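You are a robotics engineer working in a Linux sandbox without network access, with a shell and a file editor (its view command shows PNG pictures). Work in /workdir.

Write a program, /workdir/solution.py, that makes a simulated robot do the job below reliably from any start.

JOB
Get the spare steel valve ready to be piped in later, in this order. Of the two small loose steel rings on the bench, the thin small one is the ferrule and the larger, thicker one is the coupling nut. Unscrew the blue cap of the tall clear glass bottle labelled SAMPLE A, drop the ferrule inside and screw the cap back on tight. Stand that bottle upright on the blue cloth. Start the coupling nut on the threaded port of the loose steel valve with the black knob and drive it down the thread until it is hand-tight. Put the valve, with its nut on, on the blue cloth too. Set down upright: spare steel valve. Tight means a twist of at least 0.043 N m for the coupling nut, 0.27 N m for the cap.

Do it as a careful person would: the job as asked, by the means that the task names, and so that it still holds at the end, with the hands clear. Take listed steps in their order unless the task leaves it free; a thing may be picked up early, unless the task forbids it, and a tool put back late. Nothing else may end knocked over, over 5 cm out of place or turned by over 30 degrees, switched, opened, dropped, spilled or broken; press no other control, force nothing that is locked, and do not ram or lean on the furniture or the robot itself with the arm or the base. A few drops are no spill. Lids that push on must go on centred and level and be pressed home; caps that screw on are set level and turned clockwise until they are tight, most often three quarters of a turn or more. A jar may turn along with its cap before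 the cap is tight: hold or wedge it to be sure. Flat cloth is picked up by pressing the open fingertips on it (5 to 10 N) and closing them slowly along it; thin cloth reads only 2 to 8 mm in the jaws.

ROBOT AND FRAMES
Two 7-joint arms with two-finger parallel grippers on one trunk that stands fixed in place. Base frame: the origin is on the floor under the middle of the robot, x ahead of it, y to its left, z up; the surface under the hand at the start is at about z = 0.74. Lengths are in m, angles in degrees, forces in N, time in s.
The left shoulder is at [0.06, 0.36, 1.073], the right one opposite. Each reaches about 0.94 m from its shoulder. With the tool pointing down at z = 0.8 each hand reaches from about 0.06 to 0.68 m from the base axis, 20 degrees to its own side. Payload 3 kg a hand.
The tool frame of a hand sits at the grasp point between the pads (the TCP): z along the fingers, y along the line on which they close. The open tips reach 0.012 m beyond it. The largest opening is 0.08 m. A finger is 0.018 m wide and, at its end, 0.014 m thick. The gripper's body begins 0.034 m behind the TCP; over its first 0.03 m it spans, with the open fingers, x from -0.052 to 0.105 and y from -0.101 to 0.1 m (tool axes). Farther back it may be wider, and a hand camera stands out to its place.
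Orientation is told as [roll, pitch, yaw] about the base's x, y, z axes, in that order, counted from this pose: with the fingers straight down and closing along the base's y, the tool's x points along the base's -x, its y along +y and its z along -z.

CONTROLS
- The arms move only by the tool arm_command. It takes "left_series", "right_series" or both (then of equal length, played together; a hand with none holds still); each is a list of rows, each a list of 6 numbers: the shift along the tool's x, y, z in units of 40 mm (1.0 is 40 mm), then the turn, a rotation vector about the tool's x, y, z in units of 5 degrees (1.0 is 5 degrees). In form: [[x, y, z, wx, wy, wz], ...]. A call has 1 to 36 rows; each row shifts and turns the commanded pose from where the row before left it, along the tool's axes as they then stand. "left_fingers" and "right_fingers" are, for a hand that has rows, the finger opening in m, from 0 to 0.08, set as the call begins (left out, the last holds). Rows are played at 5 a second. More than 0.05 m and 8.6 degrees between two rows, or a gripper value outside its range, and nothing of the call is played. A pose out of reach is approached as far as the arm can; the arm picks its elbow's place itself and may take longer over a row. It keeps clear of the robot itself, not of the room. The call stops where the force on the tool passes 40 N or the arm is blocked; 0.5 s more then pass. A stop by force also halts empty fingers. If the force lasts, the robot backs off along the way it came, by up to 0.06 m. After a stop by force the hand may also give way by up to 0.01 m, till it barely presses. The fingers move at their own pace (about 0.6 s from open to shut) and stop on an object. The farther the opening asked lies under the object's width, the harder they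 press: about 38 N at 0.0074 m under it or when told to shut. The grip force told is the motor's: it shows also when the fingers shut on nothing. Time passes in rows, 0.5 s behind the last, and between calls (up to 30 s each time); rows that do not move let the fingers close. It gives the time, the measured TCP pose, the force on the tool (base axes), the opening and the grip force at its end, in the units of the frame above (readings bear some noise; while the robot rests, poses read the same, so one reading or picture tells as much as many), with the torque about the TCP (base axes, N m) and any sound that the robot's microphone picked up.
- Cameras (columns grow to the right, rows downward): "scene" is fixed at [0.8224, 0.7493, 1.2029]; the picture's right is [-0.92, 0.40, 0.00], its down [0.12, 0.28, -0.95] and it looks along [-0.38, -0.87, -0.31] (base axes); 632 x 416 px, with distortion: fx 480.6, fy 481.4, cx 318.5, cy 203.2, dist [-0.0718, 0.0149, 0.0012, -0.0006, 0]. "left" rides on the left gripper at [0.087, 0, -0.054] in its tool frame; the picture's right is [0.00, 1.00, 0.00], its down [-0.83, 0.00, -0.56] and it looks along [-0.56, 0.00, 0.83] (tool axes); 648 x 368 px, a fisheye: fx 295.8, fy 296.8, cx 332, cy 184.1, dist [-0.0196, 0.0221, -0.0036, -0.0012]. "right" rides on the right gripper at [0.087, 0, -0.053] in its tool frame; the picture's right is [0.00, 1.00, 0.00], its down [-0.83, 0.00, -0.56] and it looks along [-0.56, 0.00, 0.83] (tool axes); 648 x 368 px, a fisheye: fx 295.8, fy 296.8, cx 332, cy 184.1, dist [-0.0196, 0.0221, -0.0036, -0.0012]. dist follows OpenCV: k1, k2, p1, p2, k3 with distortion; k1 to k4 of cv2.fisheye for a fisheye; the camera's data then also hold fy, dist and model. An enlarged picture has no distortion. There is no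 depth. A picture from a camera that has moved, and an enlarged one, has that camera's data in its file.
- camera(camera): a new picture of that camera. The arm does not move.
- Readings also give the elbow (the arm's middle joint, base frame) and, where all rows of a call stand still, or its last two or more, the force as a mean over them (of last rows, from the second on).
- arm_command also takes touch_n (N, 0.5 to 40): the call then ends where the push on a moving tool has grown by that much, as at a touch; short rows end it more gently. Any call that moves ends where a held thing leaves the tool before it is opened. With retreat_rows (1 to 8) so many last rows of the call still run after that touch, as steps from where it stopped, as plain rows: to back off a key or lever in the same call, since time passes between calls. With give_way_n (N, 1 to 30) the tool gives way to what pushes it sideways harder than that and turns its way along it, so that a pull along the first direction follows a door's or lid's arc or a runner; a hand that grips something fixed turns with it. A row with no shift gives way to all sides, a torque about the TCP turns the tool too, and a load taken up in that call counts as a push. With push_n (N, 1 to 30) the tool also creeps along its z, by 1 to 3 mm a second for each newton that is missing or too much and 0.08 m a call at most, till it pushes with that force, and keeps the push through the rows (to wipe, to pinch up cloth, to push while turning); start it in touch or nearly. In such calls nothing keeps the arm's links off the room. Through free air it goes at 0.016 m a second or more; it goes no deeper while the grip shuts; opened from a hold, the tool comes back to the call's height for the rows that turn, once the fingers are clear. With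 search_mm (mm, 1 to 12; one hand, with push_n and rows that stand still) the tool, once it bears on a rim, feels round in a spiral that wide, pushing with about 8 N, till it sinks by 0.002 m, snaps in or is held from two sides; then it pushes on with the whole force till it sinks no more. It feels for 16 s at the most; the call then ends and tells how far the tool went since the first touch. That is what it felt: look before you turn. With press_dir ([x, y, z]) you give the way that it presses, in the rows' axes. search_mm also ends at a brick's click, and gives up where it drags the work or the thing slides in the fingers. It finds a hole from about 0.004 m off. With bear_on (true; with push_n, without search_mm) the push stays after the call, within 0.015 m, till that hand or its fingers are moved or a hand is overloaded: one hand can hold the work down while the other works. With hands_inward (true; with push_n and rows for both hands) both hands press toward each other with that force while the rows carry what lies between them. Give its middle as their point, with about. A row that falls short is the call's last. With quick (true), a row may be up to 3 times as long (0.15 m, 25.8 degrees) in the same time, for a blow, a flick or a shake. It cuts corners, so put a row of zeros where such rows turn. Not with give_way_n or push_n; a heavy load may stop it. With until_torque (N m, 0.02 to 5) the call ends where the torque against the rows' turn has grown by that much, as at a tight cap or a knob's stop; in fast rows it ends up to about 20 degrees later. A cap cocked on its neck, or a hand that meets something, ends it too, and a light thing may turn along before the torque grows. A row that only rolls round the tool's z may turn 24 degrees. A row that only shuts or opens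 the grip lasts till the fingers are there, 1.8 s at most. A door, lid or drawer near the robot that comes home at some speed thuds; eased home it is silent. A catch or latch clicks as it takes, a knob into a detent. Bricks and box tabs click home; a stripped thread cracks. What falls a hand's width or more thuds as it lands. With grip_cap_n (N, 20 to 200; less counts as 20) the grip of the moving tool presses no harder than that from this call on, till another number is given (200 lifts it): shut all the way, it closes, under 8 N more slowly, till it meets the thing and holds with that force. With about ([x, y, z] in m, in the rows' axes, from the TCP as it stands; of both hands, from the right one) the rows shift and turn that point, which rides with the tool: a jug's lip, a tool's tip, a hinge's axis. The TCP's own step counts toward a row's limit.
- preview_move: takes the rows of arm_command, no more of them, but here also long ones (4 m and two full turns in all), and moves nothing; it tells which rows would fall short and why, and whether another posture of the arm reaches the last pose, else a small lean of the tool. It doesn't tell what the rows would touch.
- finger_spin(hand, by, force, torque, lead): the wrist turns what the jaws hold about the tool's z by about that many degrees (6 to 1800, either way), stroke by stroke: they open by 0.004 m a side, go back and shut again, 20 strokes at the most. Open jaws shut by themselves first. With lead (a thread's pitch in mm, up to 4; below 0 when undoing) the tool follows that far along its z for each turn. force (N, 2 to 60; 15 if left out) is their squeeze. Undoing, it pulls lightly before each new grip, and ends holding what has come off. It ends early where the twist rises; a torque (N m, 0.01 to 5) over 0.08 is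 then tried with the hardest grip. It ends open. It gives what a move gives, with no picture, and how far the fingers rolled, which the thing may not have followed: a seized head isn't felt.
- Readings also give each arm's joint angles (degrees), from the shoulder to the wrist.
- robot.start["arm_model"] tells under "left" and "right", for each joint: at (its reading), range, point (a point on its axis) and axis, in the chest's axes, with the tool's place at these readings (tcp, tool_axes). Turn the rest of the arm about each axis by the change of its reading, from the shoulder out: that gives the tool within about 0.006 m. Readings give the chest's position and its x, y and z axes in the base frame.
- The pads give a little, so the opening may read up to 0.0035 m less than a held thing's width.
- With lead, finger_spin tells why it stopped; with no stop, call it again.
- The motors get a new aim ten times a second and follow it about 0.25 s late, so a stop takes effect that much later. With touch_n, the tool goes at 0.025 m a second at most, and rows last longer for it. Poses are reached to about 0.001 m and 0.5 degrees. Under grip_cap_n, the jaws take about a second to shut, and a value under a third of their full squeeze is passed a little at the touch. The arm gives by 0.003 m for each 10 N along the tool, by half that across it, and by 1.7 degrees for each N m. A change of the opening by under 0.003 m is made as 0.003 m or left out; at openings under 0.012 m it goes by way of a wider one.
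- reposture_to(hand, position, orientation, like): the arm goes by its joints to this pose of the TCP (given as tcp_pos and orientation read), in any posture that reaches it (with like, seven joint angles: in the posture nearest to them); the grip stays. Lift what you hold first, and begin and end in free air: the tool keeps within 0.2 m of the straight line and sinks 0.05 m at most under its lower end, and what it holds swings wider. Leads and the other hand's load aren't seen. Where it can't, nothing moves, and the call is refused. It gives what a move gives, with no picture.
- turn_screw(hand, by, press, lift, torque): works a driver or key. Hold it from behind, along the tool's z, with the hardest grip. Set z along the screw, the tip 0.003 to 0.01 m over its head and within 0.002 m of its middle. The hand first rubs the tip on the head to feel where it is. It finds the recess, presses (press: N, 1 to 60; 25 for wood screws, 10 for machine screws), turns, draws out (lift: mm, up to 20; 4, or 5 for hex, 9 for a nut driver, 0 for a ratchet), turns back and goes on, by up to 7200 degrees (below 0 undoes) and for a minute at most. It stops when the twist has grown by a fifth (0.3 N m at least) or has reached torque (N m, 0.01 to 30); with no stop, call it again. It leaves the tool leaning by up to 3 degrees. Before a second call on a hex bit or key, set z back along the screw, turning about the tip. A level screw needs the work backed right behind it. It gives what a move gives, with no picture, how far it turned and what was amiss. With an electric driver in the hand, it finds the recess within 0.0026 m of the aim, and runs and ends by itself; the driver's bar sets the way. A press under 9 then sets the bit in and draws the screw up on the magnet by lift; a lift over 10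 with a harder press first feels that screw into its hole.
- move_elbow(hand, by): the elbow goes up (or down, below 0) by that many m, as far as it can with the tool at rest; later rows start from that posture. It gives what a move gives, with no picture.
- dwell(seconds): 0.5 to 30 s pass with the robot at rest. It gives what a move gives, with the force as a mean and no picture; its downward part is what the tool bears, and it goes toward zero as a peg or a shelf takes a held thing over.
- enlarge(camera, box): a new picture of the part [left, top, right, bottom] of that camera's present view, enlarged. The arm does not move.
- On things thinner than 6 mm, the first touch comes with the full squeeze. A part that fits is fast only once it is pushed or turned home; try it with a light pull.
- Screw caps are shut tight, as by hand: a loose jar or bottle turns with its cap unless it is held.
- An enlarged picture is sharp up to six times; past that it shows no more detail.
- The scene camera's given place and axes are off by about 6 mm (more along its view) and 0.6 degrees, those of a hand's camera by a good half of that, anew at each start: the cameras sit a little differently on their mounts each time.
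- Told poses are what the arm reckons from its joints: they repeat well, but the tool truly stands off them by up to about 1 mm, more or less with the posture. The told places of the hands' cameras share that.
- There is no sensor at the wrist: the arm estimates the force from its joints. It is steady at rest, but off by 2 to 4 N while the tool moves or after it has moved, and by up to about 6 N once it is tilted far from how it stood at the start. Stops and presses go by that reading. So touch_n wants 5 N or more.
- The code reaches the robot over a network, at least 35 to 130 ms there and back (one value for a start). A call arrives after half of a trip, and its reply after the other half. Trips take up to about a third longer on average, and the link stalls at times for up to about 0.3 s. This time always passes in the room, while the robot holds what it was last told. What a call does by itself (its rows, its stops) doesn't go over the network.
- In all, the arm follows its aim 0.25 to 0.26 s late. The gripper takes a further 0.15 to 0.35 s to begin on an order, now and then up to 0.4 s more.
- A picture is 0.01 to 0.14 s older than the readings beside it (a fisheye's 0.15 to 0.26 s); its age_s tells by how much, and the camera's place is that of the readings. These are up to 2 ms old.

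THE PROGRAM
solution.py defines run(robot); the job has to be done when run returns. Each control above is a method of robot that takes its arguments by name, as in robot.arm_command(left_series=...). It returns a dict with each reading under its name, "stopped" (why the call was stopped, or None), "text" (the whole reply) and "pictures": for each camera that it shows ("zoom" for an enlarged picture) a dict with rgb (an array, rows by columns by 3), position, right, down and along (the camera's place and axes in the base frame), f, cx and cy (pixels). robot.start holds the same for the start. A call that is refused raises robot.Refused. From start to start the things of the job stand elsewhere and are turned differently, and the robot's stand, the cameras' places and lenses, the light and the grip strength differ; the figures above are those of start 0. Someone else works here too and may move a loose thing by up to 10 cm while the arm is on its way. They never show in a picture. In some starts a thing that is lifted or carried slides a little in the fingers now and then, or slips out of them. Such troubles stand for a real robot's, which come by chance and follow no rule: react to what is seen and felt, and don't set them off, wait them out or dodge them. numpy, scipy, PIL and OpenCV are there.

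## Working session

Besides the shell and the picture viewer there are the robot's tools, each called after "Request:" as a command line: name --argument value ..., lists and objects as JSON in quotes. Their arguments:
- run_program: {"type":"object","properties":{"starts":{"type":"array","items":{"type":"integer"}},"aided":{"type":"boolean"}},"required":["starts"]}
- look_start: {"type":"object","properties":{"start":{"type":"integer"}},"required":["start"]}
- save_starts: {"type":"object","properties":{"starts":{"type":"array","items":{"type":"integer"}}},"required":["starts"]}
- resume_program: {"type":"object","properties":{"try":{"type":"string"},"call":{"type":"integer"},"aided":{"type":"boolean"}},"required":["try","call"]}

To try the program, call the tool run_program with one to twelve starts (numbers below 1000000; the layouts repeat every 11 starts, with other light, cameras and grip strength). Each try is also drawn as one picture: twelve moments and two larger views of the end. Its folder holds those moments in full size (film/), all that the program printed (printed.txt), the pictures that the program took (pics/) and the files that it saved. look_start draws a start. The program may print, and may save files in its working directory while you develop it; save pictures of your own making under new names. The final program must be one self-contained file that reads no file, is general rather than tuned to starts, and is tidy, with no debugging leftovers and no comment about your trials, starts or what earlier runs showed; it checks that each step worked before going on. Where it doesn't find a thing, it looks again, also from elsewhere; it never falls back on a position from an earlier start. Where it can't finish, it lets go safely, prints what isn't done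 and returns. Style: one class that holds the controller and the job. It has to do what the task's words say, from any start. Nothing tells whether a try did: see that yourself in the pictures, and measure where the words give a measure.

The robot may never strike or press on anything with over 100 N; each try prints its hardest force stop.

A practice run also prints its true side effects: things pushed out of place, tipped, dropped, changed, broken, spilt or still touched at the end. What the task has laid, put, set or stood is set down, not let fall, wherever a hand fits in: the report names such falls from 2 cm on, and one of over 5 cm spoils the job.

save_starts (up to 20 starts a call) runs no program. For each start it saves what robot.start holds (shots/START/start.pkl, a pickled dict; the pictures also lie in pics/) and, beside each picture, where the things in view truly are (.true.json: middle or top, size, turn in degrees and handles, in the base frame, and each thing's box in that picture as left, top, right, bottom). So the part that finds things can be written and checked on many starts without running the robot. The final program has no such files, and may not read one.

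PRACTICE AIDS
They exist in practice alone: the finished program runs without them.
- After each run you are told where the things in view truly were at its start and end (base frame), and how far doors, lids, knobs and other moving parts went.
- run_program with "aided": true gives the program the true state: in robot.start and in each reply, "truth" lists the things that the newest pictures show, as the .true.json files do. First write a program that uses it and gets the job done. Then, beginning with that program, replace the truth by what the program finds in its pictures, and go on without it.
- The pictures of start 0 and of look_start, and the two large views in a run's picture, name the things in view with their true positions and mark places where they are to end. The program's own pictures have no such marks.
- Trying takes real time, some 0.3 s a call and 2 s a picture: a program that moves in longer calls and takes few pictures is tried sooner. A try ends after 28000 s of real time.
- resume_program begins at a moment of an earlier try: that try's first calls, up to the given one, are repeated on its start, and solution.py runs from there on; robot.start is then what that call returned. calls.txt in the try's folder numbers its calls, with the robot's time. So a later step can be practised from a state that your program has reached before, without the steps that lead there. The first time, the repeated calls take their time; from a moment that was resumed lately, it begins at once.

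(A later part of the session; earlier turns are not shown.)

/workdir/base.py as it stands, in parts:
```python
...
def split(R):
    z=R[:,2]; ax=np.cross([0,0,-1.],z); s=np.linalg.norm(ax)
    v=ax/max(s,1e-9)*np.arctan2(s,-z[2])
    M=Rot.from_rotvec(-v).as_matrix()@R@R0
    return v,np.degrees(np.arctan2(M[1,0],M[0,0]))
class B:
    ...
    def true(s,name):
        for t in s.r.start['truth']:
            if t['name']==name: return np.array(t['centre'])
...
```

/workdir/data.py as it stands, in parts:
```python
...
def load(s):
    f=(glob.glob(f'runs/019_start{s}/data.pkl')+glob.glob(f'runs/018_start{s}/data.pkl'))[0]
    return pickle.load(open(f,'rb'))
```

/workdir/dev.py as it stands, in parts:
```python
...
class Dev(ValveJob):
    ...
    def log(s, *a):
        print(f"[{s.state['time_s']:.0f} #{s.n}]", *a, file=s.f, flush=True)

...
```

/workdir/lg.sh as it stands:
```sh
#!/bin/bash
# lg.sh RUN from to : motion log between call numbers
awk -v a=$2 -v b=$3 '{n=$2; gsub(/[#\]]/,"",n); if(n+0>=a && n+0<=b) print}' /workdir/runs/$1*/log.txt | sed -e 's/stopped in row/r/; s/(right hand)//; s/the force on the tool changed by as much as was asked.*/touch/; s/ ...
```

```bash
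cd /workdir && ./lg.sh 028_start37 300 364 200
```

```text
[510 #301] INHAND pick valve pic 54 (array([ 1. ,-2.7,48.1]),'tilt',0) 0.0248
[512 #302]    R 5  [0.4002,-0.2803,0.8593] [-0.1,-0.1,148.1] F [-0.7,-0.1,-5.1] Tz -0.03 w 0.0243 e0.02  
[520 #303]    R 36  [0.4009,-0.2796,0.8592] [-0.1,-0.4,-25.4] F [-0.1,-0.3,-4.4] Tz -0.18 w 0.0243 e0.00  
[521 #304]    R 2  [0.4008,-0.2799,0.8592] [-0.1,-0.3,-30.6] F [-0.8,0.1,-4.5] Tz -0.11 w 0.0243 e0.00  
[522 #306] INHAND carry valve pic 55 (array([ 4.3,-2.4,48.2]),'tilt',4) 0.0243
[525 #307]    R 16 {'touch_n': 5} [0.4009,-0.2797,0.8392] [-0.1,-0.3,-30.5] F [0.0,0.4,-4.4] Tz 0.03 w 0.0243 e0.00 STOP r 13 : touch
[527 #308]    R 3 {'fingers': 0.054} [0.401,-0.2797,0.8392] [-0.1,-0.3,-30.5] F [0.2,0.0,-0.7] Tz 0.03 w 0.0544 e0.00  
[528 #309]    R 6  [0.4003,-0.2795,0.9086] [-0.1,-0.3,-30.5] F [-1.3,0.8,-2.1] Tz -0.33 w 0.0544 e0.01  
[533 #310]    R 20  [0.4307,-0.2731,0.9909] [0.4,29.9,58.4] F [-1.4,1.3,-3.2] Tz -0.26 w 0.0544 e0.00  
[534 #312] KNOB pic 56 -27 -28
[538 #313]    R 13 {'fingers': 0.08} [0.4001,-0.2801,0.9079] [-0.2,0.0,93.8] F [-0.3,3.4,-0.3] Tz -0.1 w 0.0799 e0.03  
[539 #315] SIGHT valve pic 57 [0.53] [ 0.3938 -0.2751] moved [-7.1  4.6] true ([0.393,-0.278,0.79],0)
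[544 #316]    L 24 {'fingers': 0.05} [0.389,-0.1956,1.0004] [-1.1,79.9,92.8] F [-1.7,-0.2,1.7] Tz 0.3 w 0.05 e0.03  
[552 #317]    L 13 {'touch_n': 10} [0.39,-0.225,0.8162] [173.9,86.1,-92.1] F [-1.3,-0.8,1.5] Tz 0.33 w 0.05 e0.03  
[553 #318]    R 1 {'fingers': 0.08} [0.3939,-0.2753,0.9076] [-0.2,0.1,93.8] F [0.1,-0.1,-0.5] Tz -0.2 w 0.0799 e0.03  
[554 #320] SIGHT valve pic 58 [0.87] [ 0.3938 -0.2751] moved [ 0. -0.] true ([0.393,-0.278,0.79],0)
[557 #321]    L 11 {'touch_n': 8} [0.3932,-0.27,0.816] [179.9,85.8,-86.1] F [-0.1,-1.6,0.4] Tz 0.08 w 0.05 e0.03  
[558 #322]    L 3 {'fingers': 0.0} [0.3937,-0.2697,0.8164] [-179.1,86.0,-85.1] F [-0.3,0.0,2.0] Tz 0.3 w 0.0234 e0.03  
[559 #323]    R 1 {'fingers': 0.08} [0.3941,-0.2749,0.9083] [0.3,0.1,94.2] F [-0.4,-0.9,-1.2] Tz -0.06 w 0.0799 e0.03  
[560 #325] SIGHT valve pic 59 [0.76] [ 0.3931 -0.2749] moved [-0.8  0.2] true ([0.392,-0.278,0.79],1)
[560 #325] DUMP hold_valve
[560 #325] STEP fit_nut 853
[560 #326] GRASP nut (array([ 0.793,-0.207, 0.755]),'turn',90,'lean',0,'short',0.0,'crowd',0.0)
[565 #327]    R 17 {'fingers': 0.08} [0.7924,-0.2072,0.8248] [0.1,-0.1,101.7] F [0.3,0.2,-0.2] Tz -0.18 w 0.0799 e0.03  
[566 #329] SIGHT nut pic 60 [0.75] [ 0.7925 -0.2071] moved [-0.   0.4] true ([0.793,-0.209,0.748],0)
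[569 #330]    R 8 {'touch_n': 8,'fingers': 0.06} [0.7926,-0.2072,0.7613] [0.1,-0.1,101.7] F [-1.2,-0.6,-0.3] Tz -0.18 w 0.0599 e0.03  
[571 #331]    R 8 {'touch_n': 5} [0.7932,-0.2066,0.7535] [0.0,0.0,101.7] F [-1.1,1.6,1.0] Tz -0.22 w 0.0599 e0.03 STOP r 7 : touch
[572 #332]    R 1  [0.7919,-0.2077,0.7545] [0.1,-0.1,101.7] F [-2.6,1.0,0.0] Tz -0.19 w 0.0599 e0.03  
[572 #333]    R 1  [0.7925,-0.2071,0.7555] [-0.2,0.2,102.1] F [-2.0,-0.1,-0.2] Tz -0.12 w 0.0599 e0.03  
[574 #334]    R 3 {'fingers': 0.0} [0.7925,-0.2071,0.7552] [-0.1,0.2,102.1] F [-1.7,-0.9,-0.5] Tz -0.11 w 0.0328 e0.03  
[575 #336] INHAND pick nut pic 61 (array([ 1.9,-0.1, 7.2]),'tilt',0) 0.0328
[577 #337]    R 4  [0.7926,-0.2071,0.7733] [-0.1,0.2,102.1] F [0.5,0.5,-3.2] Tz -0.12 w 0.0328 e0.03  
[584 #338]    R 36  [0.4474,-0.2656,0.8944] [0.1,-0.5,95.0] F [-0.6,0.6,-1.2] Tz -0.07 w 0.0328 e0.01  
[586 #339]    R 5  [0.392,-0.2754,0.8761] [0.0,-0.4,94.0] F [-1.3,1.1,0.0] Tz 0.03 w 0.0328 e0.02  
[587 #341] INHAND carry nut pic 62 (array([0.6,0. ,7.1]),'tilt',1) 0.0328
[588 #342]    R 3 {'touch_n': 8} [0.393,-0.274,0.8614] [0.3,0.0,94.0] F [-0.4,0.1,-0.1] Tz -0.04 w 0.0328 e0.02  
[591 #343]    R 10 {'touch_n': 5} [0.3932,-0.2752,0.8447] [-0.1,0.2,94.0] F [-2.2,1.4,-0.5] Tz -0.09 w 0.0326 e0.01 STOP r 10 : touch
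[592 #344]    R 3 {'fingers': 0.045} [0.3932,-0.2752,0.8447] [-0.1,0.3,94.0] F [-2.5,1.8,-1.2] Tz -0.09 w 0.0446 e0.01  
[594 #345]    R 5  [0.3928,-0.2743,0.8459] [0.1,-0.2,128.9] F [-2.0,0.6,1.2] Tz 0.01 w 0.0446 e0.01  
[596 #346]    R 3 {'fingers': 0.0} [0.3923,-0.2748,0.8458] [-0.1,-0.1,128.8] F [-2.2,0.6,-0.2] Tz -0.05 w 0.0322 e0.01  
[599 #347]    R 14 {'push_n': 5,'until_torque': 0.3} [0.394,-0.2748,0.8454] [-0.2,-0.4,59.0] F [2.5,1.7,5.9] Tz -0.24 w 0.0322 e0.01  
[601 #348]    R 3 {'fingers': 0.045} [0.394,-0.2748,0.8454] [-0.1,-0.3,59.1] F [0.2,1.3,0.6] Tz -0.25 w 0.0454 e0.01  
[604 #349]    R 10  [0.3923,-0.2746,0.8437] [-0.1,-0.2,129.0] F [-1.1,2.2,-0.9] Tz -0.13 w 0.0454 e0.01  
[604 #350]    R 1  [0.3933,-0.2749,0.8459] [0.4,0.0,128.8] F [-2.3,1.0,-0.4] Tz -0.15 w 0.0454 e0.01  
[606 #351]    R 3 {'fingers': 0.0} [0.3925,-0.2752,0.8456] [0.3,0.4,128.8] F [-2.2,-0.4,-0.3] Tz -0.22 w 0.032 e0.01  
[612 #352]    R 14 {'push_n': 5,'until_torque': 0.3} [0.394,-0.275,0.845] [-0.2,0.1,58.6] F [0.5,2.9,5.6] Tz -0.17 w 0.0315 e0.01  
[614 #353]    R 3 {'fingers': 0.045} [0.3941,-0.275,0.8451] [-0.2,0.2,58.6] F [0.2,3.0,-1.9] Tz -0.2 w 0.0445 e0.01  
[616 #354]    R 10  [0.3911,-0.2754,0.8425] [0.0,-0.1,129.5] F [-2.5,0.9,1.0] Tz -0.24 w 0.0445 e0.01  
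[617 #355]    R 1  [0.3939,-0.2745,0.8452] [0.0,-0.1,128.6] F [-1.3,1.2,-0.7] Tz -0.29 w 0.0445 e0.01  
[618 #356]    R 3 {'fingers': 0.0} [0.3933,-0.2749,0.8445] [0.1,-0.1,128.6] F [-2.6,-0.5,1.1] Tz -0.21 w 0.0315 e0.01  
[623 #357]    R 14 {'push_n': 5,'until_torque': 0.3} [0.3943,-0.2749,0.8442] [0.0,0.0,58.5] F [-2.3,-0.5,-1.3] Tz 0.13 w 0.0315 e0.00 STOP r 14 : the torque grew by the amount asked; 
[625 #358]    R 3 {'fingers': 0.045} [0.3943,-0.2749,0.8442] [0.0,0.0,58.5] F [-1.2,0.4,-0.9] Tz 0.13 w 0.0445 e0.00  
[627 #359]    R 10  [0.3938,-0.2748,0.8444] [0.0,0.0,129.4] F [0.2,0.5,-1.8] Tz -0.32 w 0.0445 e0.01  
[629 #360]    R 3 {'fingers': 0.0} [0.3933,-0.2747,0.8443] [0.1,0.0,128.9] F [-0.8,-1.5,-1.2] Tz -0.33 w 0.0315 e0.01  
[632 #361]    R 15 {'push_n': 5,'until_torque': 0.3} [0.3936,-0.2746,0.8442] [0.0,-0.2,110.4] F [-0.3,-0.5,1.2] Tz -0.04 w 0.0315 e0.01 STOP r 10 : the torque grew by the amount asked; 
[632 #361] TURNED nut 229
[634 #362]    R 3 {'fingers': 0.045} [0.3936,-0.2746,0.8442] [0.1,-0.1,110.5] F [0.2,-0.2,0.5] Tz -0.04 w 0.0445 e0.01  
[636 #363]    R 7  [0.3931,-0.2753,0.8458] [0.0,-0.1,58.8] F [0.6,0.5,-1.8] Tz -0.15 w 0.0445 e0.01  
[638 #364]    R 3 {'fingers': 0.0} [0.3932,-0.2752,0.846] [-0.1,-0.2,58.7] F [2.7,-1.3,-2.2] Tz -0.17 w 0.0328 e0.01  
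```

```bash
cd /workdir && ls; cat lg.sh; cat ev.py; cat dev.py; sed -n 1088,1120p main.py
```

```text
b.sh
base.py
brief.py
cal.py
data.py
dev.py
e1.py
e2.py
e3.py
ed.py
ev.py
kin.py
last.py
lay.py
lg.sh
m2.py
m3.py
m4.py
main.py
maps.py
old
pics
prep.py
runs
sh.py
short.py
shots
sm.sh
solution.py
start0
t5.py
t6.py
t7.py
top.py
util.py
v
x1.py
x2.py
#!/bin/bash
# lg.sh RUN from to : motion log between call numbers
awk -v a=$2 -v b=$3 '{n=$2; gsub(/[#\]]/,"",n); if(n+0>=a && n+0<=b) print}' /workdir/runs/$1*/log.txt | sed -e 's/stopped in row/r/; s/(right hand)//; s/the force on the tool changed by as much as was asked.*/touch/; s/the commanded pose is now.*//; s/, /,/g; s/ q \[[^]]*\]//' | cut -c1-${4:-170}
import sys,glob,re,numpy as np
for d in sorted(glob.glob(f'runs/{sys.argv[1]}_start*')):
    out=[];last={};low={}
    for l in open(d+'/log.txt'):
        m=re.match(r'\[(\d+) #(\d+)\] (\w+) (.*)',l)
        if not m: continue
        t,n,k,r=m.groups()
        if k=='SIGHT':
            name=r.split()[0]; sc=eval(re.search(r'\[[^]]*\]',r).group())
            if 'None moved' in r: out.append(f'#{n} {name} unseen {sc}')
            else:
                low[name]=min(low.get(name,9),sc[0])
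                mv=np.array(re.search(r'moved \[([^]]*)\]',r).group(1).split(),float)
                if np.hypot(*mv)>8: out.append(f'#{n} {name} moved {mv}')
        if k=='INHAND' and 'array' in r:
            w,name=r.split()[:2]; v=np.array(eval(re.search(r'array\((\[[^]]*\])',r).group(1))); tilt=re.search(r"'tilt', (\w+)",r).group(1)
            if w=='carry' and name in last and (np.abs(v-last[name]).max()>2 or (tilt!='None' and int(tilt)>2)): out.append(f'#{n} {name} slid {(v-last[name]).round(1)} tilt {tilt}')
            last[name]=v
        if k=='TROUBLE': out.append(f'#{n} TROUBLE '+re.sub(r'RuntimeError|the right hand was held up|stopped in|\(right hand\)','',r)[:75])
        if k=='STRAIGHT': out.append(f'#{n} straighten')
    print(d[5:],' '.join(f'{a[0]}{b}' for a,b in low.items()),'; '.join(out))


# ======================= development only =======================
import pickle, time, traceback, sys


class Dev(ValveJob):
    def __init__(s, robot):
        s.f = open('log.txt', 'w'); s.n = 0; s.T = {}; s.store = []; s.t0 = time.time(); s.npic = 0
        super().__init__(robot)

    def log(s, *a):
        print(f"[{s.state['time_s']:.0f} #{s.n}]", *a, file=s.f, flush=True)

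    def call(s, control, **k):
        o = super().call(control, **k); s.n += 1
        if control in ('camera', 'enlarge'):
            s.npic += 1
            for t in o.get('truth') or []: s.T[t['name']] = t
        if control == 'arm_command':
            h = 'right' if 'right_series' in k else 'left'; L = s.state
            opt = {a.replace(h + '_', ''): (round(b, 3) if isinstance(b, float) else b) for a, b in k.items() if 'series' not in a}
            ex = [l for l in o['text'].split('\n') if not l.startswith(('left_', 'right_', 'chest', 'time_s', 'stopped')) and 'joints allow' not in l and l.strip()]
            s.log('  ', h[0].upper(), len(k[h + '_series']), opt or '', L[h + '_tcp_pos'], L[h + '_orientation'], 'F', L[h + '_wrist_force'], 'Tz', L[h + '_torque'][2], 'w', L[h + '_grip_width'], 'q', np.round(L[h + '_joint angles']).astype(int).tolist(), 'e%.2f' % s.elbow_drift(), 'STOP ' + o['stopped'][:110] if o['stopped'] else '', ' | '.join(ex)[:200])
        return o

    def reaches(s, *p, hand='right'):
        r = super().reaches(*p, hand=hand); s.n += 1
        if not r: s.log('NOT REACHED', hand, np.round(p[-1][0], 3), s.robot.preview_move(**{hand + '_series': s.rows(hand, p, .1, 25)[:36]})['text'][-150:]); s.n += 1
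        return r

    def edge_score(s, view, edges, spots, blur):
        r = super().edge_score(view, edges, spots, blur)
        if blur == 1.0: s.scores.append(round(float(r.max()), 2))
        return r

    def close_view(s, point, reach):
        v = super().close_view(point, reach); s.store.append((s.tag, np.array(point), v)); return v

    tag = ''
    scores = []
    NAMES = dict(bottle='lab bottle', cap='cap', ferrule='steel ferrule', nut='coupling nut', valve='spare angle valve')

    def sighting(s, part, guess):
        s.scores = []; s.tag = part.name + str(len(part.edges))
        r = super().sighting(part, guess); t = s.T.get(s.NAMES[part.name])
        s.log('SIGHT', part.name, 'pic', s.npic, s.scores, None if r is None else np.round(r[:2], 4), 'moved', None if r is None else np.round((r - guess)[:2] * 1e3, 1), 'true', t and (t['centre'], t.get('tilt')))
        s.tag = ''
        return r

    def candidates(s, part, *a):
        t = time.time(); r = super().candidates(part, *a); s.log('CAND', part.name, np.round(r, 3).tolist(), round(time.time() - t, 1)); return r

    def knob_heading(s):
        s.tag = 'knob'; r = super().knob_heading(); k, v = s.T.get('spare valve knob'), s.T.get('spare angle valve')
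        s.log('KNOB pic', s.npic, round(r), k and v and round(np.degrees(np.arctan2(k['centre'][1] - v['centre'][1], k['centre'][0] - v['centre'][0])))); return r

    def plan_grasp(s, part, spot, turn):
        g = super().plan_grasp(part, spot, turn)
        s.log('GRASP', part.name, g and (np.round(g.position, 3), 'turn', round(s.swing_and_yaw(g.position, g.axes)[1] - s.bearing(spot)), 'lean', g.lean, 'short', round(g.short, 4), 'crowd', round(float(s.crowding(s.hand_shape(g.position, g.axes, s.opening_for(part)))), 2))); return g

    def plan_workplace(s, part, *a):
        side, c = super().plan_workplace(part, *a)
        s.log('WORK', part.name, np.round(side.spot[:2], 3), 'L0', np.round((side.spot - s.cloth_middle())[:2] + [.417, .148], 3), 'heading', round(side.heading), 'crowd', round(float(c), 2)); return side, c

    def plan_place(s, *a, **k):
        t = time.time(); r = super().plan_place(*a, **k); s.log('PLACE', s.held.name, np.round(r[0][:2], 3), round(r[1]), round(time.time() - t, 1)); return r

    def in_hand(s, when):
        p, R = s.pose(); part = s.held; s.tag = 'hand_' + part.name; s.T.pop(s.NAMES[part.name], None); s.close_view(p, .04); s.tag = ''; t = s.T.get(s.NAMES[part.name])
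        s.log('INHAND', when, part.name, 'pic', s.npic, t and (np.round((np.array(t['centre']) - p) @ R * 1e3, 1), 'tilt', t.get('tilt')), s.state['right_grip_width'])

    def take(s, *a):
        super().take(*a); s.in_hand('pick')

    def carry(s, *a):
        super().carry(*a); s.in_hand('carry')

    def straighten(s):
        if s.elbow_drift() > .1: s.log('STRAIGHT', round(s.elbow_drift(), 3))
        super().straighten()

    floor = None

    def bottle_floor(s):
        s.tag = 'floor'; r = super().bottle_floor()
        if s.floor is not None: s.log('FLOOR', (r > 1.25 * s.floor + 10).sum())
        s.floor = r; return r

    def screw_down(s, part, *a):
        r = super().screw_down(part, *a); s.log('TURNED', part.name, round(r)); return r

    def calibrate(s, views):
        s.views = views; super().calibrate(views); s.log('CAL', len(views), np.round(s.mount_error[:3] * 1e3, 1), np.degrees(s.mount_error[3:]).round(2))

    def attempt(s, step, *a, **k):
        def wrapped():
            s.log('STEP', step.__name__, round(time.time() - s.t0))
            try:
                return step()
            except Exception as e:
                s.log('TROUBLE', step.__name__, repr(e)[:200]); print('trouble', s.n, step.__name__, str(e)[:110]); raise
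        r = super().attempt(wrapped, *a, **k)
        s.dump(step.__name__)
        return r

    def dump(s, name):
        keep = {k: v for k, v in s.__dict__.items() if k not in ('robot', 'troubles', 'f', 'state', 'store', 'room', 'views')}
        pickle.dump(keep, open(f'after_{name}.pkl', 'wb')); s.log('DUMP', name)
        if name == 'survey': pickle.dump(s.views, open('views.pkl', 'wb'))


def run(robot):
    d = Dev(robot)
    try:
        d.run()
    except Exception:
        d.log(traceback.format_exc()); print(traceback.format_exc()[-600:])
    pickle.dump(d.store, open('store.pkl', 'wb')); d.log('END', round(time.time() - d.t0))


def resumed(robot, run_name, after):
    d = Dev.__new__(Dev)
    d.__dict__.update(pickle.load(open(f'/workdir/runs/{run_name}/after_{after}.pkl', 'rb')))
    d.robot = robot; d.troubles = (RuntimeError, robot.Refused); d.state = dict(robot.start); d.f = open('log.txt', 'w'); d.store = []; d.t0 = time.time(); d.npic = 0; d.room = None
    return d
                 (self.hold_bottle, "take hold of the bottle"),
                 (self.open_bottle, "unscrew the cap"),
                 (self.park_cap, "lay the cap aside"),
                 (self.drop_ferrule, "drop the ferrule into the bottle"),
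                 (self.close_bottle, "screw the cap on tight"),
                 (self.stand_bottle, "stand the bottle on the cloth"),
                 (self.fetch_nut, "get the nut within reach"),
                 (self.hold_valve, "take hold of the valve"),
                 (self.fit_nut, "screw the nut onto the valve"),
                 (self.stand_valve, "stand the valve on the cloth"),
                 (self.finish, "check that the bottle is still on the cloth")]
        for index, (step, _) in enumerate(steps):
            try:
                self.attempt(step)
            except self.troubles as trouble:
                print(f"Stopped: {trouble}. Not done: " + "; ".join(words for _, words in steps[index:]) + ".")
                break
        else:
            print("Done.")
        self.stand_down()


def run(robot):
    ValveJob(robot).run()
```

```bash
cd /workdir && cat > tq.py <<'E'
import glob,re,sys,numpy as np
for d in sorted(sum([glob.glob(f'runs/{r}_start*') for r in sys.argv[1:]],[])):
    prev=None; out=[]
    for l in open(d+'/log.txt'):
        m=re.search(r'Tz (-?[\d.]+)',l)
        if 'TURNED' in l: out.append(l.split('TURNED')[1].strip()+' ||')
        if not m or ' R ' not in l: continue
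        tz=float(m.group(1))
        if 'until_torque' in l:
            out.append(f"{tz-prev:+.2f}"+('*' if 'STOP' in l else ''))
        prev=tz
    print(d[5:],' '.join(out))
E
python tq.py 026 028; grep -n "force on the tool\|40" runs/028_start30/log.txt | grep -i "STOP" | grep -v "changed by as much" | grep -v "torque grew" | cut -c1-300; ls runs/028_start30; cat runs/028_start30/printed.txt
```

```text
026_start22 +0.26 +0.21 +0.10 -0.16* -0.50* cap 432 || -0.06 +0.10 +0.12 +0.08 +0.04 -0.18 +0.11 -0.05* -0.01* nut 556 ||
026_start23 +0.15 +0.11 -0.06 +0.00* -0.50* cap 430 || -0.17 -0.02 +0.03 +0.01 +0.14 +0.20 +0.11 +0.27* +0.17* nut 544 ||
026_start24 +0.07 +0.17 -0.40 -0.28* -0.21* cap 426 || +0.01 +0.18 +0.01 -0.02 +0.15 +0.25* -0.01 +0.06 +0.07* +0.05* nut 549 ||
026_start25 -0.04 +0.13 -0.06 -0.16* -0.19* cap 426 || -0.08 -0.07 -0.02 -0.04 -0.06 +0.11 +0.03 +0.15* -0.10* nut 529 ||
026_start26 -0.05 +0.13 +0.07 -0.27* -0.46* cap 431 || +0.21* -0.13 -0.23 -0.02 -0.15 +0.08 -0.06 -0.02 +0.19* -0.02* nut 534 ||
026_start27 +0.02 -0.16 +0.07 -0.10* -0.31* cap 428 || -0.15 +0.04 +0.00 +0.05 -0.01 +0.07 +0.03 +0.18* -0.05* nut 525 ||
026_start28 +0.14 +0.08 -0.01 -0.07* -0.09* cap 430 || -0.07 -0.08 +0.00 -0.01 +0.00 +0.11 -0.07 +0.21* +0.18 +0.10* +0.02* nut 563 ||
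026_start29 -0.09 +0.06 +0.24 -0.34* +0.03* cap 435 || -0.20 +0.18 +0.01 -0.01 +0.04 -0.11 +0.01 +0.09* +0.03* nut 531 ||
026_start30 -0.10 -0.14 +0.22 -0.06* -0.08* cap 424 ||
026_start31 +0.13 -0.01 +0.09 -0.31* +0.04* cap 434 ||
026_start32 +0.07 +0.08 +0.03 -0.07* -0.33* cap 428 || -0.08 +0.10 +0.06 -0.11 +0.01 +0.20 -0.01 +0.17* -0.02* nut 534 ||
028_start30 -0.11 +0.24 +0.12 -0.49* +0.03* cap 429 || -0.08 +0.06* -0.01 +0.17 +0.26 +0.06 -0.03 -0.20 +0.07* -0.12* nut 540 ||
028_start31 +0.13 +0.01 +0.00 +0.19 -0.19* -0.30* cap 448 || +0.07 +0.18 -0.01 +0.00 -0.03 +0.08 +0.07 +0.15* +0.04* nut 531 ||
028_start33 +0.10 -0.07 -0.01 -0.30* -0.04* cap 430 || -0.04 +0.01 -0.05 +0.06 +0.04 -0.01 +0.04 +0.16* -0.07* nut 552 ||
028_start34 -0.01 +0.04 -0.05 -0.18* -0.04* cap 428 || +0.21 -0.05 +0.14 -0.06 -0.02 +0.14 +0.03 -0.11* -0.10* nut 569 ||
028_start35 -0.06 +0.22 +0.21 -0.40* -0.08* cap 433 || +0.00 -0.13 +0.17 +0.08 +0.15 -0.02 +0.03 +0.04* -0.01* nut 525 ||
028_start36 -0.02 +0.03 -0.08 -0.36* -0.27* cap 426 || +0.06 +0.02 +0.06 +0.39* -0.13 -0.17 -0.18 -0.06 +0.28* +0.06* nut 548 ||
028_start37 +0.15 -0.08 +0.16 +0.19* -0.03* cap 424 || -0.19 +0.05 +0.34* +0.29* nut 229 ||
028_start38 -0.04 +0.22 +0.11 -0.27* -0.10* cap 430 || +0.07 -0.01 +0.04 +0.10 -0.18 +0.00 -0.09 +0.12* +0.08* nut 545 ||
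028_start39 -0.04 +0.05 +0.05 -0.18* -0.04* cap 427 || -0.08 -0.03 -0.01 -0.03 +0.05 +0.00 +0.00 -0.01* -0.04* nut 529 ||
028_start40 +0.23 +0.00 -0.09 -0.14* -0.42* cap 431 || -0.04 +0.03 +0.01 +0.23* -0.17 -0.04 -0.07 +0.10 +0.08* +0.11* nut 536 ||
246:[541 #297]    R 10 {'touch_n': 5} [0.4174, -0.1018, 0.8467] [-0.4, -0.2, 113.9] F [-0.4, -0.4, -0.2] Tz 0.27 w 0.0315 q [15, 8, 20, 149, -7, 23, -73] e0.02 STOP stopped in row 9 (right hand): the force on the tool passed its limit at 40 N (the readings are from after the stops so far: 1, the har
247:[542 #298]    R 3 {'fingers': 0.045} [0.4175, -0.1019, 0.8468] [-0.4, -0.2, 113.9] F [-0.4, -0.5, 0.0] Tz 0.25 w 0.0444 q [15, 8, 20, 149, -7, 23, -73] e0.02  stops so far: 1, the hardest at 40 N
248:[544 #299]    R 5  [0.4171, -0.1014, 0.8449] [0.1, 0.0, 149.0] F [-0.9, -1.2, 0.9] Tz 0.27 w 0.0444 q [10, 9, 24, 148, -10, 23, -106] e0.02  stops so far: 1, the hardest at 40 N
249:[546 #300]    R 3 {'fingers': 0.0} [0.4169, -0.1011, 0.8449] [0.1, -0.1, 149.1] F [-1.0, 0.9, 0.4] Tz 0.14 w 0.0315 q [10, 9, 24, 148, -10, 23, -106] e0.02  stops so far: 1, the hardest at 40 N
250:[549 #301]    R 14 {'push_n': 5, 'until_torque': 0.3} [0.418, -0.1002, 0.8446] [-0.3, 0.1, 79.0] F [-0.3, -0.4, 5.9] Tz 0.06 w 0.0315 q [20, 9, 15, 148, -7, 23, -38] e0.01  stops so far: 1, the hardest at 40 N
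251:[551 #302]    R 3 {'fingers': 0.045} [0.4178, -0.1003, 0.8446] [-0.3, 0.1, 78.9] F [-0.4, 0.1, 1.0] Tz 0.18 w 0.0444 q [20, 9, 15, 149, -7, 23, -38] e0.01  stops so far: 1, the hardest at 40 N
252:[554 #303]    R 10  [0.4168, -0.1018, 0.8432] [0.1, 0.0, 149.4] F [-0.9, -0.4, 1.1] Tz 0.21 w 0.0444 q [9, 10, 25, 149, -10, 23, -106] e0.03  stops so far: 1, the hardest at 40 N
253:[555 #304]    R 1  [0.4165, -0.1018, 0.8446] [0.1, 0.0, 149.2] F [-1.3, -1.7, 1.8] Tz 0.1 w 0.0444 q [9, 9, 25, 149, -10, 23, -106] e0.02  stops so far: 1, the hardest at 40 N
254:[557 #305]    R 3 {'fingers': 0.0} [0.4168, -0.1015, 0.8448] [-0.1, -0.2, 148.9] F [1.0, 0.6, 1.1] Tz 0.01 w 0.0317 q [9, 9, 25, 149, -9, 23, -106] e0.03  stops so far: 1, the hardest at 40 N
256:[560 #307]    R 3 {'fingers': 0.045} [0.4171, -0.1011, 0.8447] [0.0, -0.2, 134.4] F [-1.0, 0.4, 1.0] Tz 0.07 w 0.0444 q [11, 9, 23, 149, -9, 23, -92] e0.02  stops so far: 1, the hardest at 40 N
257:[561 #308]    R 2  [0.4174, -0.1013, 0.8449] [0.0, -0.1, 148.8] F [-1.2, 0.4, -0.1] Tz 0.05 w 0.0444 q [9, 9, 25, 148, -10, 23, -106] e0.03  stops so far: 1, the hardest at 40 N
258:[563 #309]    R 3 {'fingers': 0.0} [0.4173, -0.1013, 0.8449] [-0.1, -0.1, 148.9] F [-1.2, 0.5, -0.2] Tz 0.08 w 0.0328 q [9, 9, 25, 149, -10, 23, -106] e0.03  stops so far: 1, the hardest at 40 N
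259:[567 #310]    R 15 {'push_n': 5, 'until_torque': 0.3} [0.4173, -0.1014, 0.8447] [-0.2, 0.1, 118.9] F [-2.3, -1.1, 6.3] Tz 0.07 w 0.0326 q [14, 9, 21, 149, -9, 23, -77] e0.02  stops so far: 1, the hardest at 40 N
260:[569 #311]    R 3 {'fingers': 0.045} [0.4173, -0.1014, 0.8447] [-0.2, 0.1, 119.0] F [-0.6, -0.2, 0.2] Tz 0.01 w 0.0447 q [14, 9, 21, 149, -9, 23, -77] e0.02  stops so far: 1, the hardest at 40 N
261:[571 #312]    R 5  [0.4167, -0.1014, 0.8428] [0.1, 0.0, 149.1] F [-0.2, -0.5, 0.3] Tz 0.09 w 0.0447 q [9, 10, 25, 149, -11, 23, -106] e0.03  stops so far: 1, the hardest at 40 N
262:[572 #313]    R 1  [0.4177, -0.1012, 0.8445] [0.1, 0.0, 148.9] F [-0.9, 0.7, 0.2] Tz -0.01 w 0.0447 q [9, 10, 25, 148, -10, 23, -106] e0.03  stops so far: 1, the hardest at 40 N
263:[573 #314]    R 3 {'fingers': 0.0} [0.4175, -0.1013, 0.8443] [0.1, 0.0, 148.9] F [-1.2, 0.2, 0.0] Tz -0.07 w 0.0323 q [9, 10, 25, 148, -10, 23, -106] e0.03  stops so far: 1, the hardest at 40 N
264:[579 #315]    R 14 {'push_n': 5, 'until_torque': 0.3} [0.4172, -0.1016, 0.8438] [0.0, -0.2, 78.9] F [-1.0, -2.5, 5.0] Tz 0.1 w 0.0321 q [18, 9, 16, 149, -6, 23, -39] e0.02  stops so far: 1, the hardest at 40 N
265:[581 #316]    R 3 {'fingers': 0.045} [0.4172, -0.1017, 0.8428] [0.0, -0.2, 78.9] F [-1.1, -0.9, -0.6] Tz 0.11 w 0.0451 q [18, 9, 16, 149, -6, 22, -39] e0.02  stops so far: 1, the hardest at 40 N
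266:[584 #317]    R 10  [0.4172, -0.1021, 0.8433] [0.3, -0.2, 149.2] F [-0.4, -0.2, -0.6] Tz 0.02 w 0.0451 q [8, 10, 26, 148, -11, 24, -106] e0.03  stops so far: 1, the hardest at 40 N
267:[585 #318]    R 3 {'fingers': 0.0} [0.4175, -0.102, 0.8435] [0.3, -0.1, 149.1] F [-0.2, 0.6, -0.2] Tz -0.03 w 0.0315 q [8, 10, 26, 148, -11, 24, -106] e0.03  stops so far: 1, the hardest at 40 N
268:[590 #319]    R 14 {'push_n': 5, 'until_torque': 0.3} [0.4173, -0.1019, 0.8432] [0.0, 0.2, 79.1] F [-2.0, -1.5, 7.3] Tz 0.23 w 0.0315 q [18, 9, 17, 148, -7, 23, -38] e0.02  stops so far: 1, the hardest at 40 N
269:[593 #320]    R 3 {'fingers': 0.045} [0.4171, -0.102, 0.8431] [0.0, 0.2, 79.2] F [-0.5, 0.2, 0.9] Tz 0.28 w 0.0444 q [18, 9, 17, 149, -7, 23, -38] e0.02  stops so far: 1, the hardest at 40 N
270:[595 #321]    R 10  [0.4172, -0.1013, 0.8414] [0.1, -0.1, 149.2] F [0.2, 1.0, 1.1] Tz 0.06 w 0.0444 q [7, 10, 26, 148, -12, 23, -105] e0.03  stops so far: 1, the hardest at 40 N
271:[596 #322]    R 1  [0.417, -0.1016, 0.8432] [0.1, -0.1, 149.0] F [-0.3, 0.8, 0.4] Tz 0.0 w 0.0444 q [7, 10, 27, 148, -11, 23, -105] e0.03  stops so far: 1, the hardest at 40 N
272:[598 #323]    R 3 {'fingers': 0.0} [0.4171, -0.1015, 0.8432] [0.1, -0.1, 148.6] F [-0.1, -0.5, 0.5] Tz 0.07 w 0.0315 q [7, 10, 27, 148, -11, 23, -105] e0.03  stops so far: 1, the hardest at 40 N
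273:[602 #324]    R 14 {'push_n': 5, 'until_torque': 0.3} [0.4171, -0.1016, 0.8427] [-0.1, 0.0, 78.8] F [-0.9, 0.7, 4.9] Tz 0.13 w 0.0315 q [17, 9, 17, 149, -7, 23, -38] e0.02  stops so far: 1, the hardest at 40 N
274:[604 #325]    R 3 {'fingers': 0.045} [0.417, -0.1016, 0.8427] [-0.2, 0.0, 78.9] F [-0.4, 0.1, 1.6] Tz 0.12 w 0.0444 q [17, 9, 17, 149, -7, 23, -38] e0.02  stops so far: 1, the hardest at 40 N
275:[606 #326]    R 10  [0.4175, -0.1018, 0.8417] [0.1, -0.3, 149.1] F [-1.8, -0.1, 0.9] Tz 0.13 w 0.0444 q [6, 10, 27, 148, -11, 23, -105] e0.03  stops so far: 1, the hardest at 40 N
276:[607 #327]    R 1  [0.4171, -0.101, 0.843] [0.0, -0.2, 148.8] F [-1.7, -0.2, 0.5] Tz 0.02 w 0.0444 q [7, 10, 27, 148, -11, 23, -105] e0.03  stops so far: 1, the hardest at 40 N
277:[609 #328]    R 3 {'fingers': 0.0} [0.4168, -0.101, 0.8429] [-0.2, 0.0, 148.8] F [-0.8, -0.9, 1.3] Tz 0.08 w 0.0315 q [7, 10, 27, 149, -12, 23, -104] e0.03  stops so far: 1, the hardest at 40 N
278:[612 #329]    R 14 {'push_n': 5, 'until_torque': 0.3} [0.4171, -0.1011, 0.8425] [-0.4, 0.0, 78.5] F [1.4, -1.0, 6.1] Tz 0.05 w 0.0317 q [17, 9, 17, 149, -8, 22, -37] e0.02  stops so far: 1, the hardest at 40 N
279:[614 #330]    R 3 {'fingers': 0.045} [0.4172, -0.1013, 0.8422] [-0.4, 0.0, 78.4] F [0.1, -0.6, 1.2] Tz -0.03 w 0.0444 q [17, 9, 17, 149, -8, 22, -36] e0.02  stops so far: 1, the hardest at 40 N
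280:[617 #331]    R 10  [0.4166, -0.1011, 0.8407] [0.1, -0.1, 149.5] F [-0.1, -0.5, 1.4] Tz -0.02 w 0.0444 q [6, 10, 28, 148, -12, 23, -105] e0.03  stops so far: 1, the hardest at 40 N
281:[618 #332]    R 1  [0.4179, -0.1013, 0.8427] [0.0, -0.1, 148.7] F [-0.6, 2.1, -0.5] Tz 0.01 w 0.0444 q [6, 10, 28, 148, -12, 23, -104] e0.03  stops so far: 1, the hardest at 40 N
282:[620 #333]    R 3 {'fingers': 0.0} [0.4175, -0.1015, 0.8425] [0.0, -0.1, 148.8] F [0.0, 2.0, 0.1] Tz 0.22 w 0.0315 q [6, 10, 28, 148, -12, 23, -104] e0.03  stops so far: 1, the hardest at 40 N
283:[623 #334]    R 14 {'push_n': 5, 'until_torque': 0.3} [0.4173, -0.102, 0.8418] [-0.1, 0.0, 78.9] F [-1.0, -0.7, 6.8] Tz 0.02 w 0.0315 q [16, 9, 18, 149, -8, 22, -37] e0.02  stops so far: 1, the hardest at 40 N
284:[625 #335]    R 3 {'fingers': 0.045} [0.417, -0.102, 0.8418] [-0.2, 0.0, 78.9] F [-0.5, -0.3, 1.7] Tz 0.0 w 0.0444 q [16, 9, 18, 149, -8, 22, -37] e0.02  stops so far: 1, the hardest at 40 N
285:[628 #336]    R 10  [0.4172, -0.1013, 0.8404] [0.1, -0.5, 149.4] F [-0.2, 0.5, 0.5] Tz 0.13 w 0.0444 q [5, 11, 28, 148, -12, 23, -105] e0.03  stops so far: 1, the hardest at 40 N
286:[629 #337]    R 1  [0.4175, -0.1022, 0.8414] [-0.3, -0.1, 148.5] F [-0.4, 0.6, 0.9] Tz 0.08 w 0.0444 q [5, 10, 28, 149, -12, 22, -104] e0.03  stops so far: 1, the hardest at 40 N
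287:[630 #338]    R 3 {'fingers': 0.0} [0.4177, -0.1021, 0.8414] [0.0, 0.1, 148.6] F [0.5, 0.8, 1.2] Tz -0.01 w 0.0315 q [6, 10, 28, 148, -13, 23, -104] e0.03  stops so far: 1, the hardest at 40 N
289:[637 #340]    R 3 {'fingers': 0.045} [0.4171, -0.1025, 0.8411] [-0.4, 0.1, 92.2] F [-2.0, 0.2, 2.0] Tz 0.07 w 0.0444 q [14, 10, 20, 149, -9, 22, -49] e0.02  stops so far: 1, the hardest at 40 N
290:[639 #341]    R 8  [0.4171, -0.1014, 0.8426] [0.0, 0.2, 149.2] F [-1.0, 0.5, 0.3] Tz 0.08 w 0.0444 q [6, 10, 28, 148, -13, 23, -104] e0.03  stops so far: 1, the hardest at 40 N
291:[641 #342]    R 3 {'fingers': 0.0} [0.417, -0.1014, 0.8422] [0.0, 0.2, 149.2] F [-0.9, 0.4, 0.3] Tz 0.23 w 0.0328 q [6, 10, 28, 148, -13, 23, -104] e0.03  stops so far: 1, the hardest at 40 N
294:[646 #344]    R 3 {'fingers': 0.06} [0.4172, -0.1019, 0.8416] [0.1, -0.2, 130.4] F [-1.3, 0.3, 0.6] Tz 0.13 w 0.0598 q [8, 10, 26, 148, -11, 23, -87] e0.03  stops so far: 1, the hardest at 40 N
295:[647 #345]    R 3 {'fingers': 0.08} [0.4168, -0.1015, 0.9124] [-0.2, -0.3, 113.9] F [1.2, 0.3, 0.5] Tz 0.14 w 0.0799 q [8, -3, 28, 148, 3, 34, -80] e0.01  stops so far: 1, the hardest at 40 N
299:[650 #348]    L 3 {'fingers': 0.05} [0.4155, -0.0977, 0.8159] [178.0, 86.2, -68.9] F [5.1, -2.0, -3.8] Tz 0.04 w 0.0504 q [40, 39, 4, 136, 156, 88, 0] e0.01  stops so far: 1, the hardest at 40 N
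300:[652 #349]    L 6  [0.3981, -0.0554, 0.8163] [177.9, 86.0, -68.0] F [4.7, -2.7, -4.2] Tz 0.01 w 0.0504 q [38, 37, 3, 143, 154, 94, -2] e0.01  stops so far: 1, the hardest at 40 N
301:[654 #350]    L 8  [0.3855, -0.0282, 0.9997] [-1.3, 79.9, 112.5] F [3.2, -1.8, -1.3] Tz 0.27 w 0.0504 q [38, -7, 7, 154, 152, 50, 16] e0.01  stops so far: 1, the hardest at 40 N
302:[660 #351]    L 26 {'fingers': 0.08} [0.3482, 0.4499, 1.1493] [-0.2, -0.2, 0.3] F [0.4, 0.1, -0.3] Tz 0.03 w 0.0801 q [4, -50, -16, 148, -12, 81, -4] e0.01  stops so far: 1, the hardest at 40 N
304:[662 #353]    R 6 {'fingers': 0.08} [0.416, -0.1019, 0.9122] [0.3, 0.5, 125.7] F [-1.9, 0.4, 1.9] Tz 0.21 w 0.0799 q [10, -2, 27, 148, 1, 34, -90] e0.01  stops so far: 1, the hardest at 40 N
306:[666 #356]    R 8 {'touch_n': 8, 'fingers': 0.06} [0.4162, -0.102, 0.8478] [-0.1, -0.5, 126.1] F [-0.4, 0.5, 1.7] Tz 0.13 w 0.0598 q [10, 8, 24, 149, -8, 23, -85] e0.02  stops so far: 1, the hardest at 40 N
307:[667 #357]    R 2  [0.4154, -0.1023, 0.8422] [0.1, 0.0, 126.1] F [-0.9, -0.2, 1.0] Tz 0.15 w 0.0598 q [10, 10, 24, 149, -10, 23, -83] e0.02  stops so far: 1, the hardest at 40 N
308:[669 #358]    R 3 {'fingers': 0.0} [0.4155, -0.1023, 0.8423] [0.0, 0.1, 126.1] F [-1.4, -0.1, 1.0] Tz 0.23 w 0.0326 q [11, 10, 24, 149, -10, 23, -83] e0.02  stops so far: 1, the hardest at 40 N
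311:[673 #361]    R 4  [0.4148, -0.1022, 0.861] [-0.1, 0.1, 126.0] F [-0.5, 0.5, -3.2] Tz 0.11 w 0.0326 q [10, 6, 25, 149, -6, 25, -86] e0.02  stops so far: 1, the hardest at 40 N
312:[677 #362]    R 17  [0.3718, 0.1034, 0.8605] [-0.1, 0.1, 56.1] F [0.6, -0.1, -3.5] Tz 0.2 w 0.0326 q [38, 22, 18, 125, -12, 35, 8] e0.04  stops so far: 1, the hardest at 40 N
315:[683 #366]    R 3 {'fingers': 0.06} [0.3724, 0.1042, 0.843] [-0.1, 0.1, 56.1] F [0.2, 1.3, 0.4] Tz 0.06 w 0.0596 q [38, 24, 17, 125, -13, 33, 9] e0.04  stops so far: 1, the hardest at 40 N
316:[684 #367]    R 6  [0.3722, 0.1038, 0.9127] [-0.1, 0.0, 56.1] F [-1.0, 0.6, 0.3] Tz 0.09 w 0.0596 q [36, 16, 20, 125, -8, 41, 6] e0.03  stops so far: 1, the hardest at 40 N
318:[687 #369]    R 7 {'fingers': 0.08} [0.3718, 0.1043, 0.9116] [0.2, -0.1, 71.2] F [-0.3, -0.2, 0.5] Tz 0.33 w 0.0796 q [34, 16, 22, 125, -9, 41, -9] e0.03  stops so far: 1, the hardest at 40 N
320:[691 #373]    R 8 {'fingers': 0.08} [0.4223, 0.1653, 0.9902] [-0.1, 30.0, 75.1] F [1.0, 0.0, 2.2] Tz 0.1 w 0.0796 q [46, 42, 20, 68, -19, 102, -10] e0.03  stops so far: 1, the hardest at 40 N
321:[696 #377]    R 18 {'fingers': 0.08} [0.4227, 0.165, 0.9907] [0.2, 30.1, 155.3] F [-0.7, 1.7, 1.7] Tz 0.25 w 0.0796 q [38, 23, 28, 105, -46, 64, -67] e0.05  stops so far: 1, the hardest at 40 N
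325:[700 #381]    R 9 {'fingers': 0.08} [0.4658, 0.1998, 0.9443] [-0.1, 0.0, 144.5] F [-0.6, 0.8, 1.4] Tz 0.1 w 0.0796 q [28, 37, 32, 91, -22, 59, -78] e0.07  stops so far: 1, the hardest at 40 N
327:[706 #385]    R 17 {'fingers': 0.08} [0.4203, 0.1598, 0.9902] [0.3, 29.9, 75.4] F [-0.4, -0.4, 1.1] Tz 0.15 w 0.0796 q [46, 41, 18, 70, -18, 100, -11] e0.03  stops so far: 1, the hardest at 40 N
328:[711 #389]    R 18 {'fingers': 0.08} [0.4204, 0.1603, 0.9904] [-0.1, 30.1, 155.4] F [-0.7, 0.7, 1.6] Tz 0.13 w 0.0796 q [39, 21, 26, 106, -46, 62, -67] e0.05  stops so far: 1, the hardest at 40 N
330:[715 #393]    R 3 {'fingers': 0.08} [0.4203, 0.1601, 0.9902] [-0.1, 30.1, 155.3] F [-0.4, 0.8, 1.9] Tz 0.16 w 0.0796 q [39, 21, 26, 106, -46, 62, -67] e0.05  stops so far: 1, the hardest at 40 N
331:[718 #395]    R 3 {'fingers': 0.08} [0.4203, 0.1601, 0.9902] [-0.1, 30.1, 155.3] F [-0.3, 0.7, 1.8] Tz 0.14 w 0.0796 q [39, 21, 26, 106, -46, 62, -67] e0.05  stops so far: 1, the hardest at 40 N
332:[722 #396]    R 16  [0.4487, -0.3606, 1.1009] [0.2, 0.1, 89.7] F [-0.4, -0.9, 1.6] Tz 0.19 w 0.0796 q [10, -30, -9, 143, -5, 66, -86] e0.03  stops so far: 1, the hardest at 40 N
333:[723 #397]    L 1 {'fingers': 0.08} [0.3498, 0.4499, 1.1504] [-0.2, -0.2, 0.3] F [-0.1, -0.1, -0.5] Tz -0.03 w 0.0801 q [4, -50, -16, 148, -12, 81, -4] e0.03  stops so far: 1, the hardest at 40 N
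after_close_bottle.pkl
after_drop_ferrule.pkl
after_fetch_ferrule.pkl
after_fetch_nut.pkl
after_finish.pkl
after_fit_nut.pkl
after_hold_bottle.pkl
after_hold_valve.pkl
after_open_bottle.pkl
after_park_cap.pkl
after_stand_bottle.pkl
after_stand_valve.pkl
after_survey.pkl
calls.txt
film
film.png
log.txt
pics
printed.txt
solution.py
store.pkl
views.pkl
Done.
```

```bash
cd /workdir && cat > tq.py <<'E'
import glob,re,sys,numpy as np
for d in sorted(sum([glob.glob(f'runs/{r}_start*') for r in sys.argv[1:]],[])):
    prev=None; out=[]
    for l in open(d+'/log.txt'):
        m=re.search(r'\] \[(-?[\d.]+), (-?[\d.]+), (-?[\d.]+)\] F',l)
        if 'TURNED' in l: out.append(l.split('TURNED')[1].strip()+' ||')
        if not m or ' R ' not in l: continue
        y=float(m.group(3))
        if 'until_torque' in l and 'STOP' in l:
            out.append(f"{(prev-y+180)%360-180:.0f}(r{re.search(r'row ([0-9]+)',l).group(1)})")
        prev=y
    print(d[5:],' '.join(out))
E
python tq.py 026 028; python - <<'E'
import pickle,glob
import re
for f in sorted(glob.glob('/workdir/runs/028_start3[01]/calls.txt'))[:1]:
    L=open(f).read().split('\n'); print(len(L)); print('\n'.join(l[:200] for l in L[100:103]))
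E
```

```text
026_start22 99(r21) 2(r3) cap 432 || 51(r12) 15(r10) nut 556 ||
026_start23 98(r21) 2(r3) cap 430 || 27(r6) 26(r14) nut 544 ||
026_start24 93(r20) 2(r3) cap 426 || 24(r6) 67(r14) 9(r6) nut 549 ||
026_start25 93(r20) 3(r3) cap 426 || 38(r9) 1(r2) nut 529 ||
026_start26 98(r21) 2(r3) cap 431 || 18(r4) 65(r14) 1(r2) nut 534 ||
026_start27 96(r20) 2(r3) cap 428 || 35(r9) 1(r2) nut 525 ||
026_start28 91(r19) 9(r6) cap 430 || 22(r5) 9(r3) 11(r8) nut 563 ||
026_start29 104(r22) 1(r3) cap 435 || 38(r9) 2(r3) nut 531 ||
026_start30 85(r18) 9(r6) cap 424 ||
026_start31 104(r22) 1(r3) cap 434 ||
026_start32 96(r20) 2(r3) cap 428 || 41(r10) 2(r3) nut 534 ||
028_start30 93(r20) 5(r4) cap 429 || 14(r4) 56(r12) 19(r11) nut 540 ||
028_start31 7(r3) 2(r3) cap 448 || 34(r8) 7(r5) nut 531 ||
028_start33 96(r20) 3(r3) cap 430 || 49(r11) 12(r8) nut 552 ||
028_start34 95(r20) 4(r3) cap 428 || 59(r14) 20(r11) nut 569 ||
028_start35 100(r22) 3(r3) cap 433 || 34(r8) 1(r3) nut 525 ||
028_start36 94(r20) 2(r3) cap 426 || 53(r11) 30(r8) 16(r9) nut 548 ||
028_start37 83(r18) 12(r7) cap 424 || 70(r14) 18(r10) nut 229 ||
028_start38 95(r21) 5(r4) cap 430 || 54(r12) 1(r3) nut 545 ||
028_start39 96(r20) 1(r3) cap 427 || 38(r9) 2(r3) nut 529 ||
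028_start40 91(r19) 10(r7) cap 431 || 53(r11) 32(r7) 1(r3) nut 536 ||
398
101 183.4 s arm_command
102 187.8 s arm_command
103 191.5 s arm_command
```

```bash
cd /workdir && grep -h "DUMP" runs/028_start39/log.txt | tr '\n' ' '; cat x1.py; cat b.sh; python - <<'E'
import pickle,glob,json
for t in json.load(open(sorted(glob.glob('/workdir/shots/0/pics/*true.json'))[0])):
    if isinstance(t,dict) and ('valve' in t['name'] or 'nut' in t['name'] or 'cap' in t['name'] or 'bottle' in t['name']): print(t)
E
```

```text
[45 #41] DUMP survey [77 #45] DUMP fetch_ferrule [168 #98] DUMP hold_bottle [221 #119] DUMP open_bottle [240 #126] DUMP park_cap [280 #155] DUMP drop_ferrule [373 #199] DUMP close_bottle [428 #233] DUMP stand_bottle [464 #256] DUMP fetch_nut [537 #298] DUMP hold_valve [661 #364] DUMP fit_nut [711 #396] DUMP stand_valve [726 #408] DUMP finish 
def run(robot):
    d = resumed(robot, '026_start31', 'close_bottle')
    d.log('q', d.state['right_joint angles'], d.state['right_elbow'])
    d.withdraw_left()
    d.rest_right()
    d.log('q', d.state['right_joint angles'], d.state['right_elbow'])
    p, R = d.pose()
    o = d.call('reposture_to', hand='right', position=p.tolist(), orientation=d.state['right_orientation'], like=[0, -25, 0, 130, 0, 75, -90])
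    d.log(o['text'])
    o = d.call('reposture_to', hand='right', position=p.tolist(), orientation=d.state['right_orientation'], like=[0, -25, 0, 130, 0, 75, -90])
    d.log(o['text'][:100])
    d.stand_bottle()
#!/bin/bash
cd /workdir; cat main.py dev.py $1 > solution.py; python -c "import ast;ast.parse(open('solution.py').read())"
```

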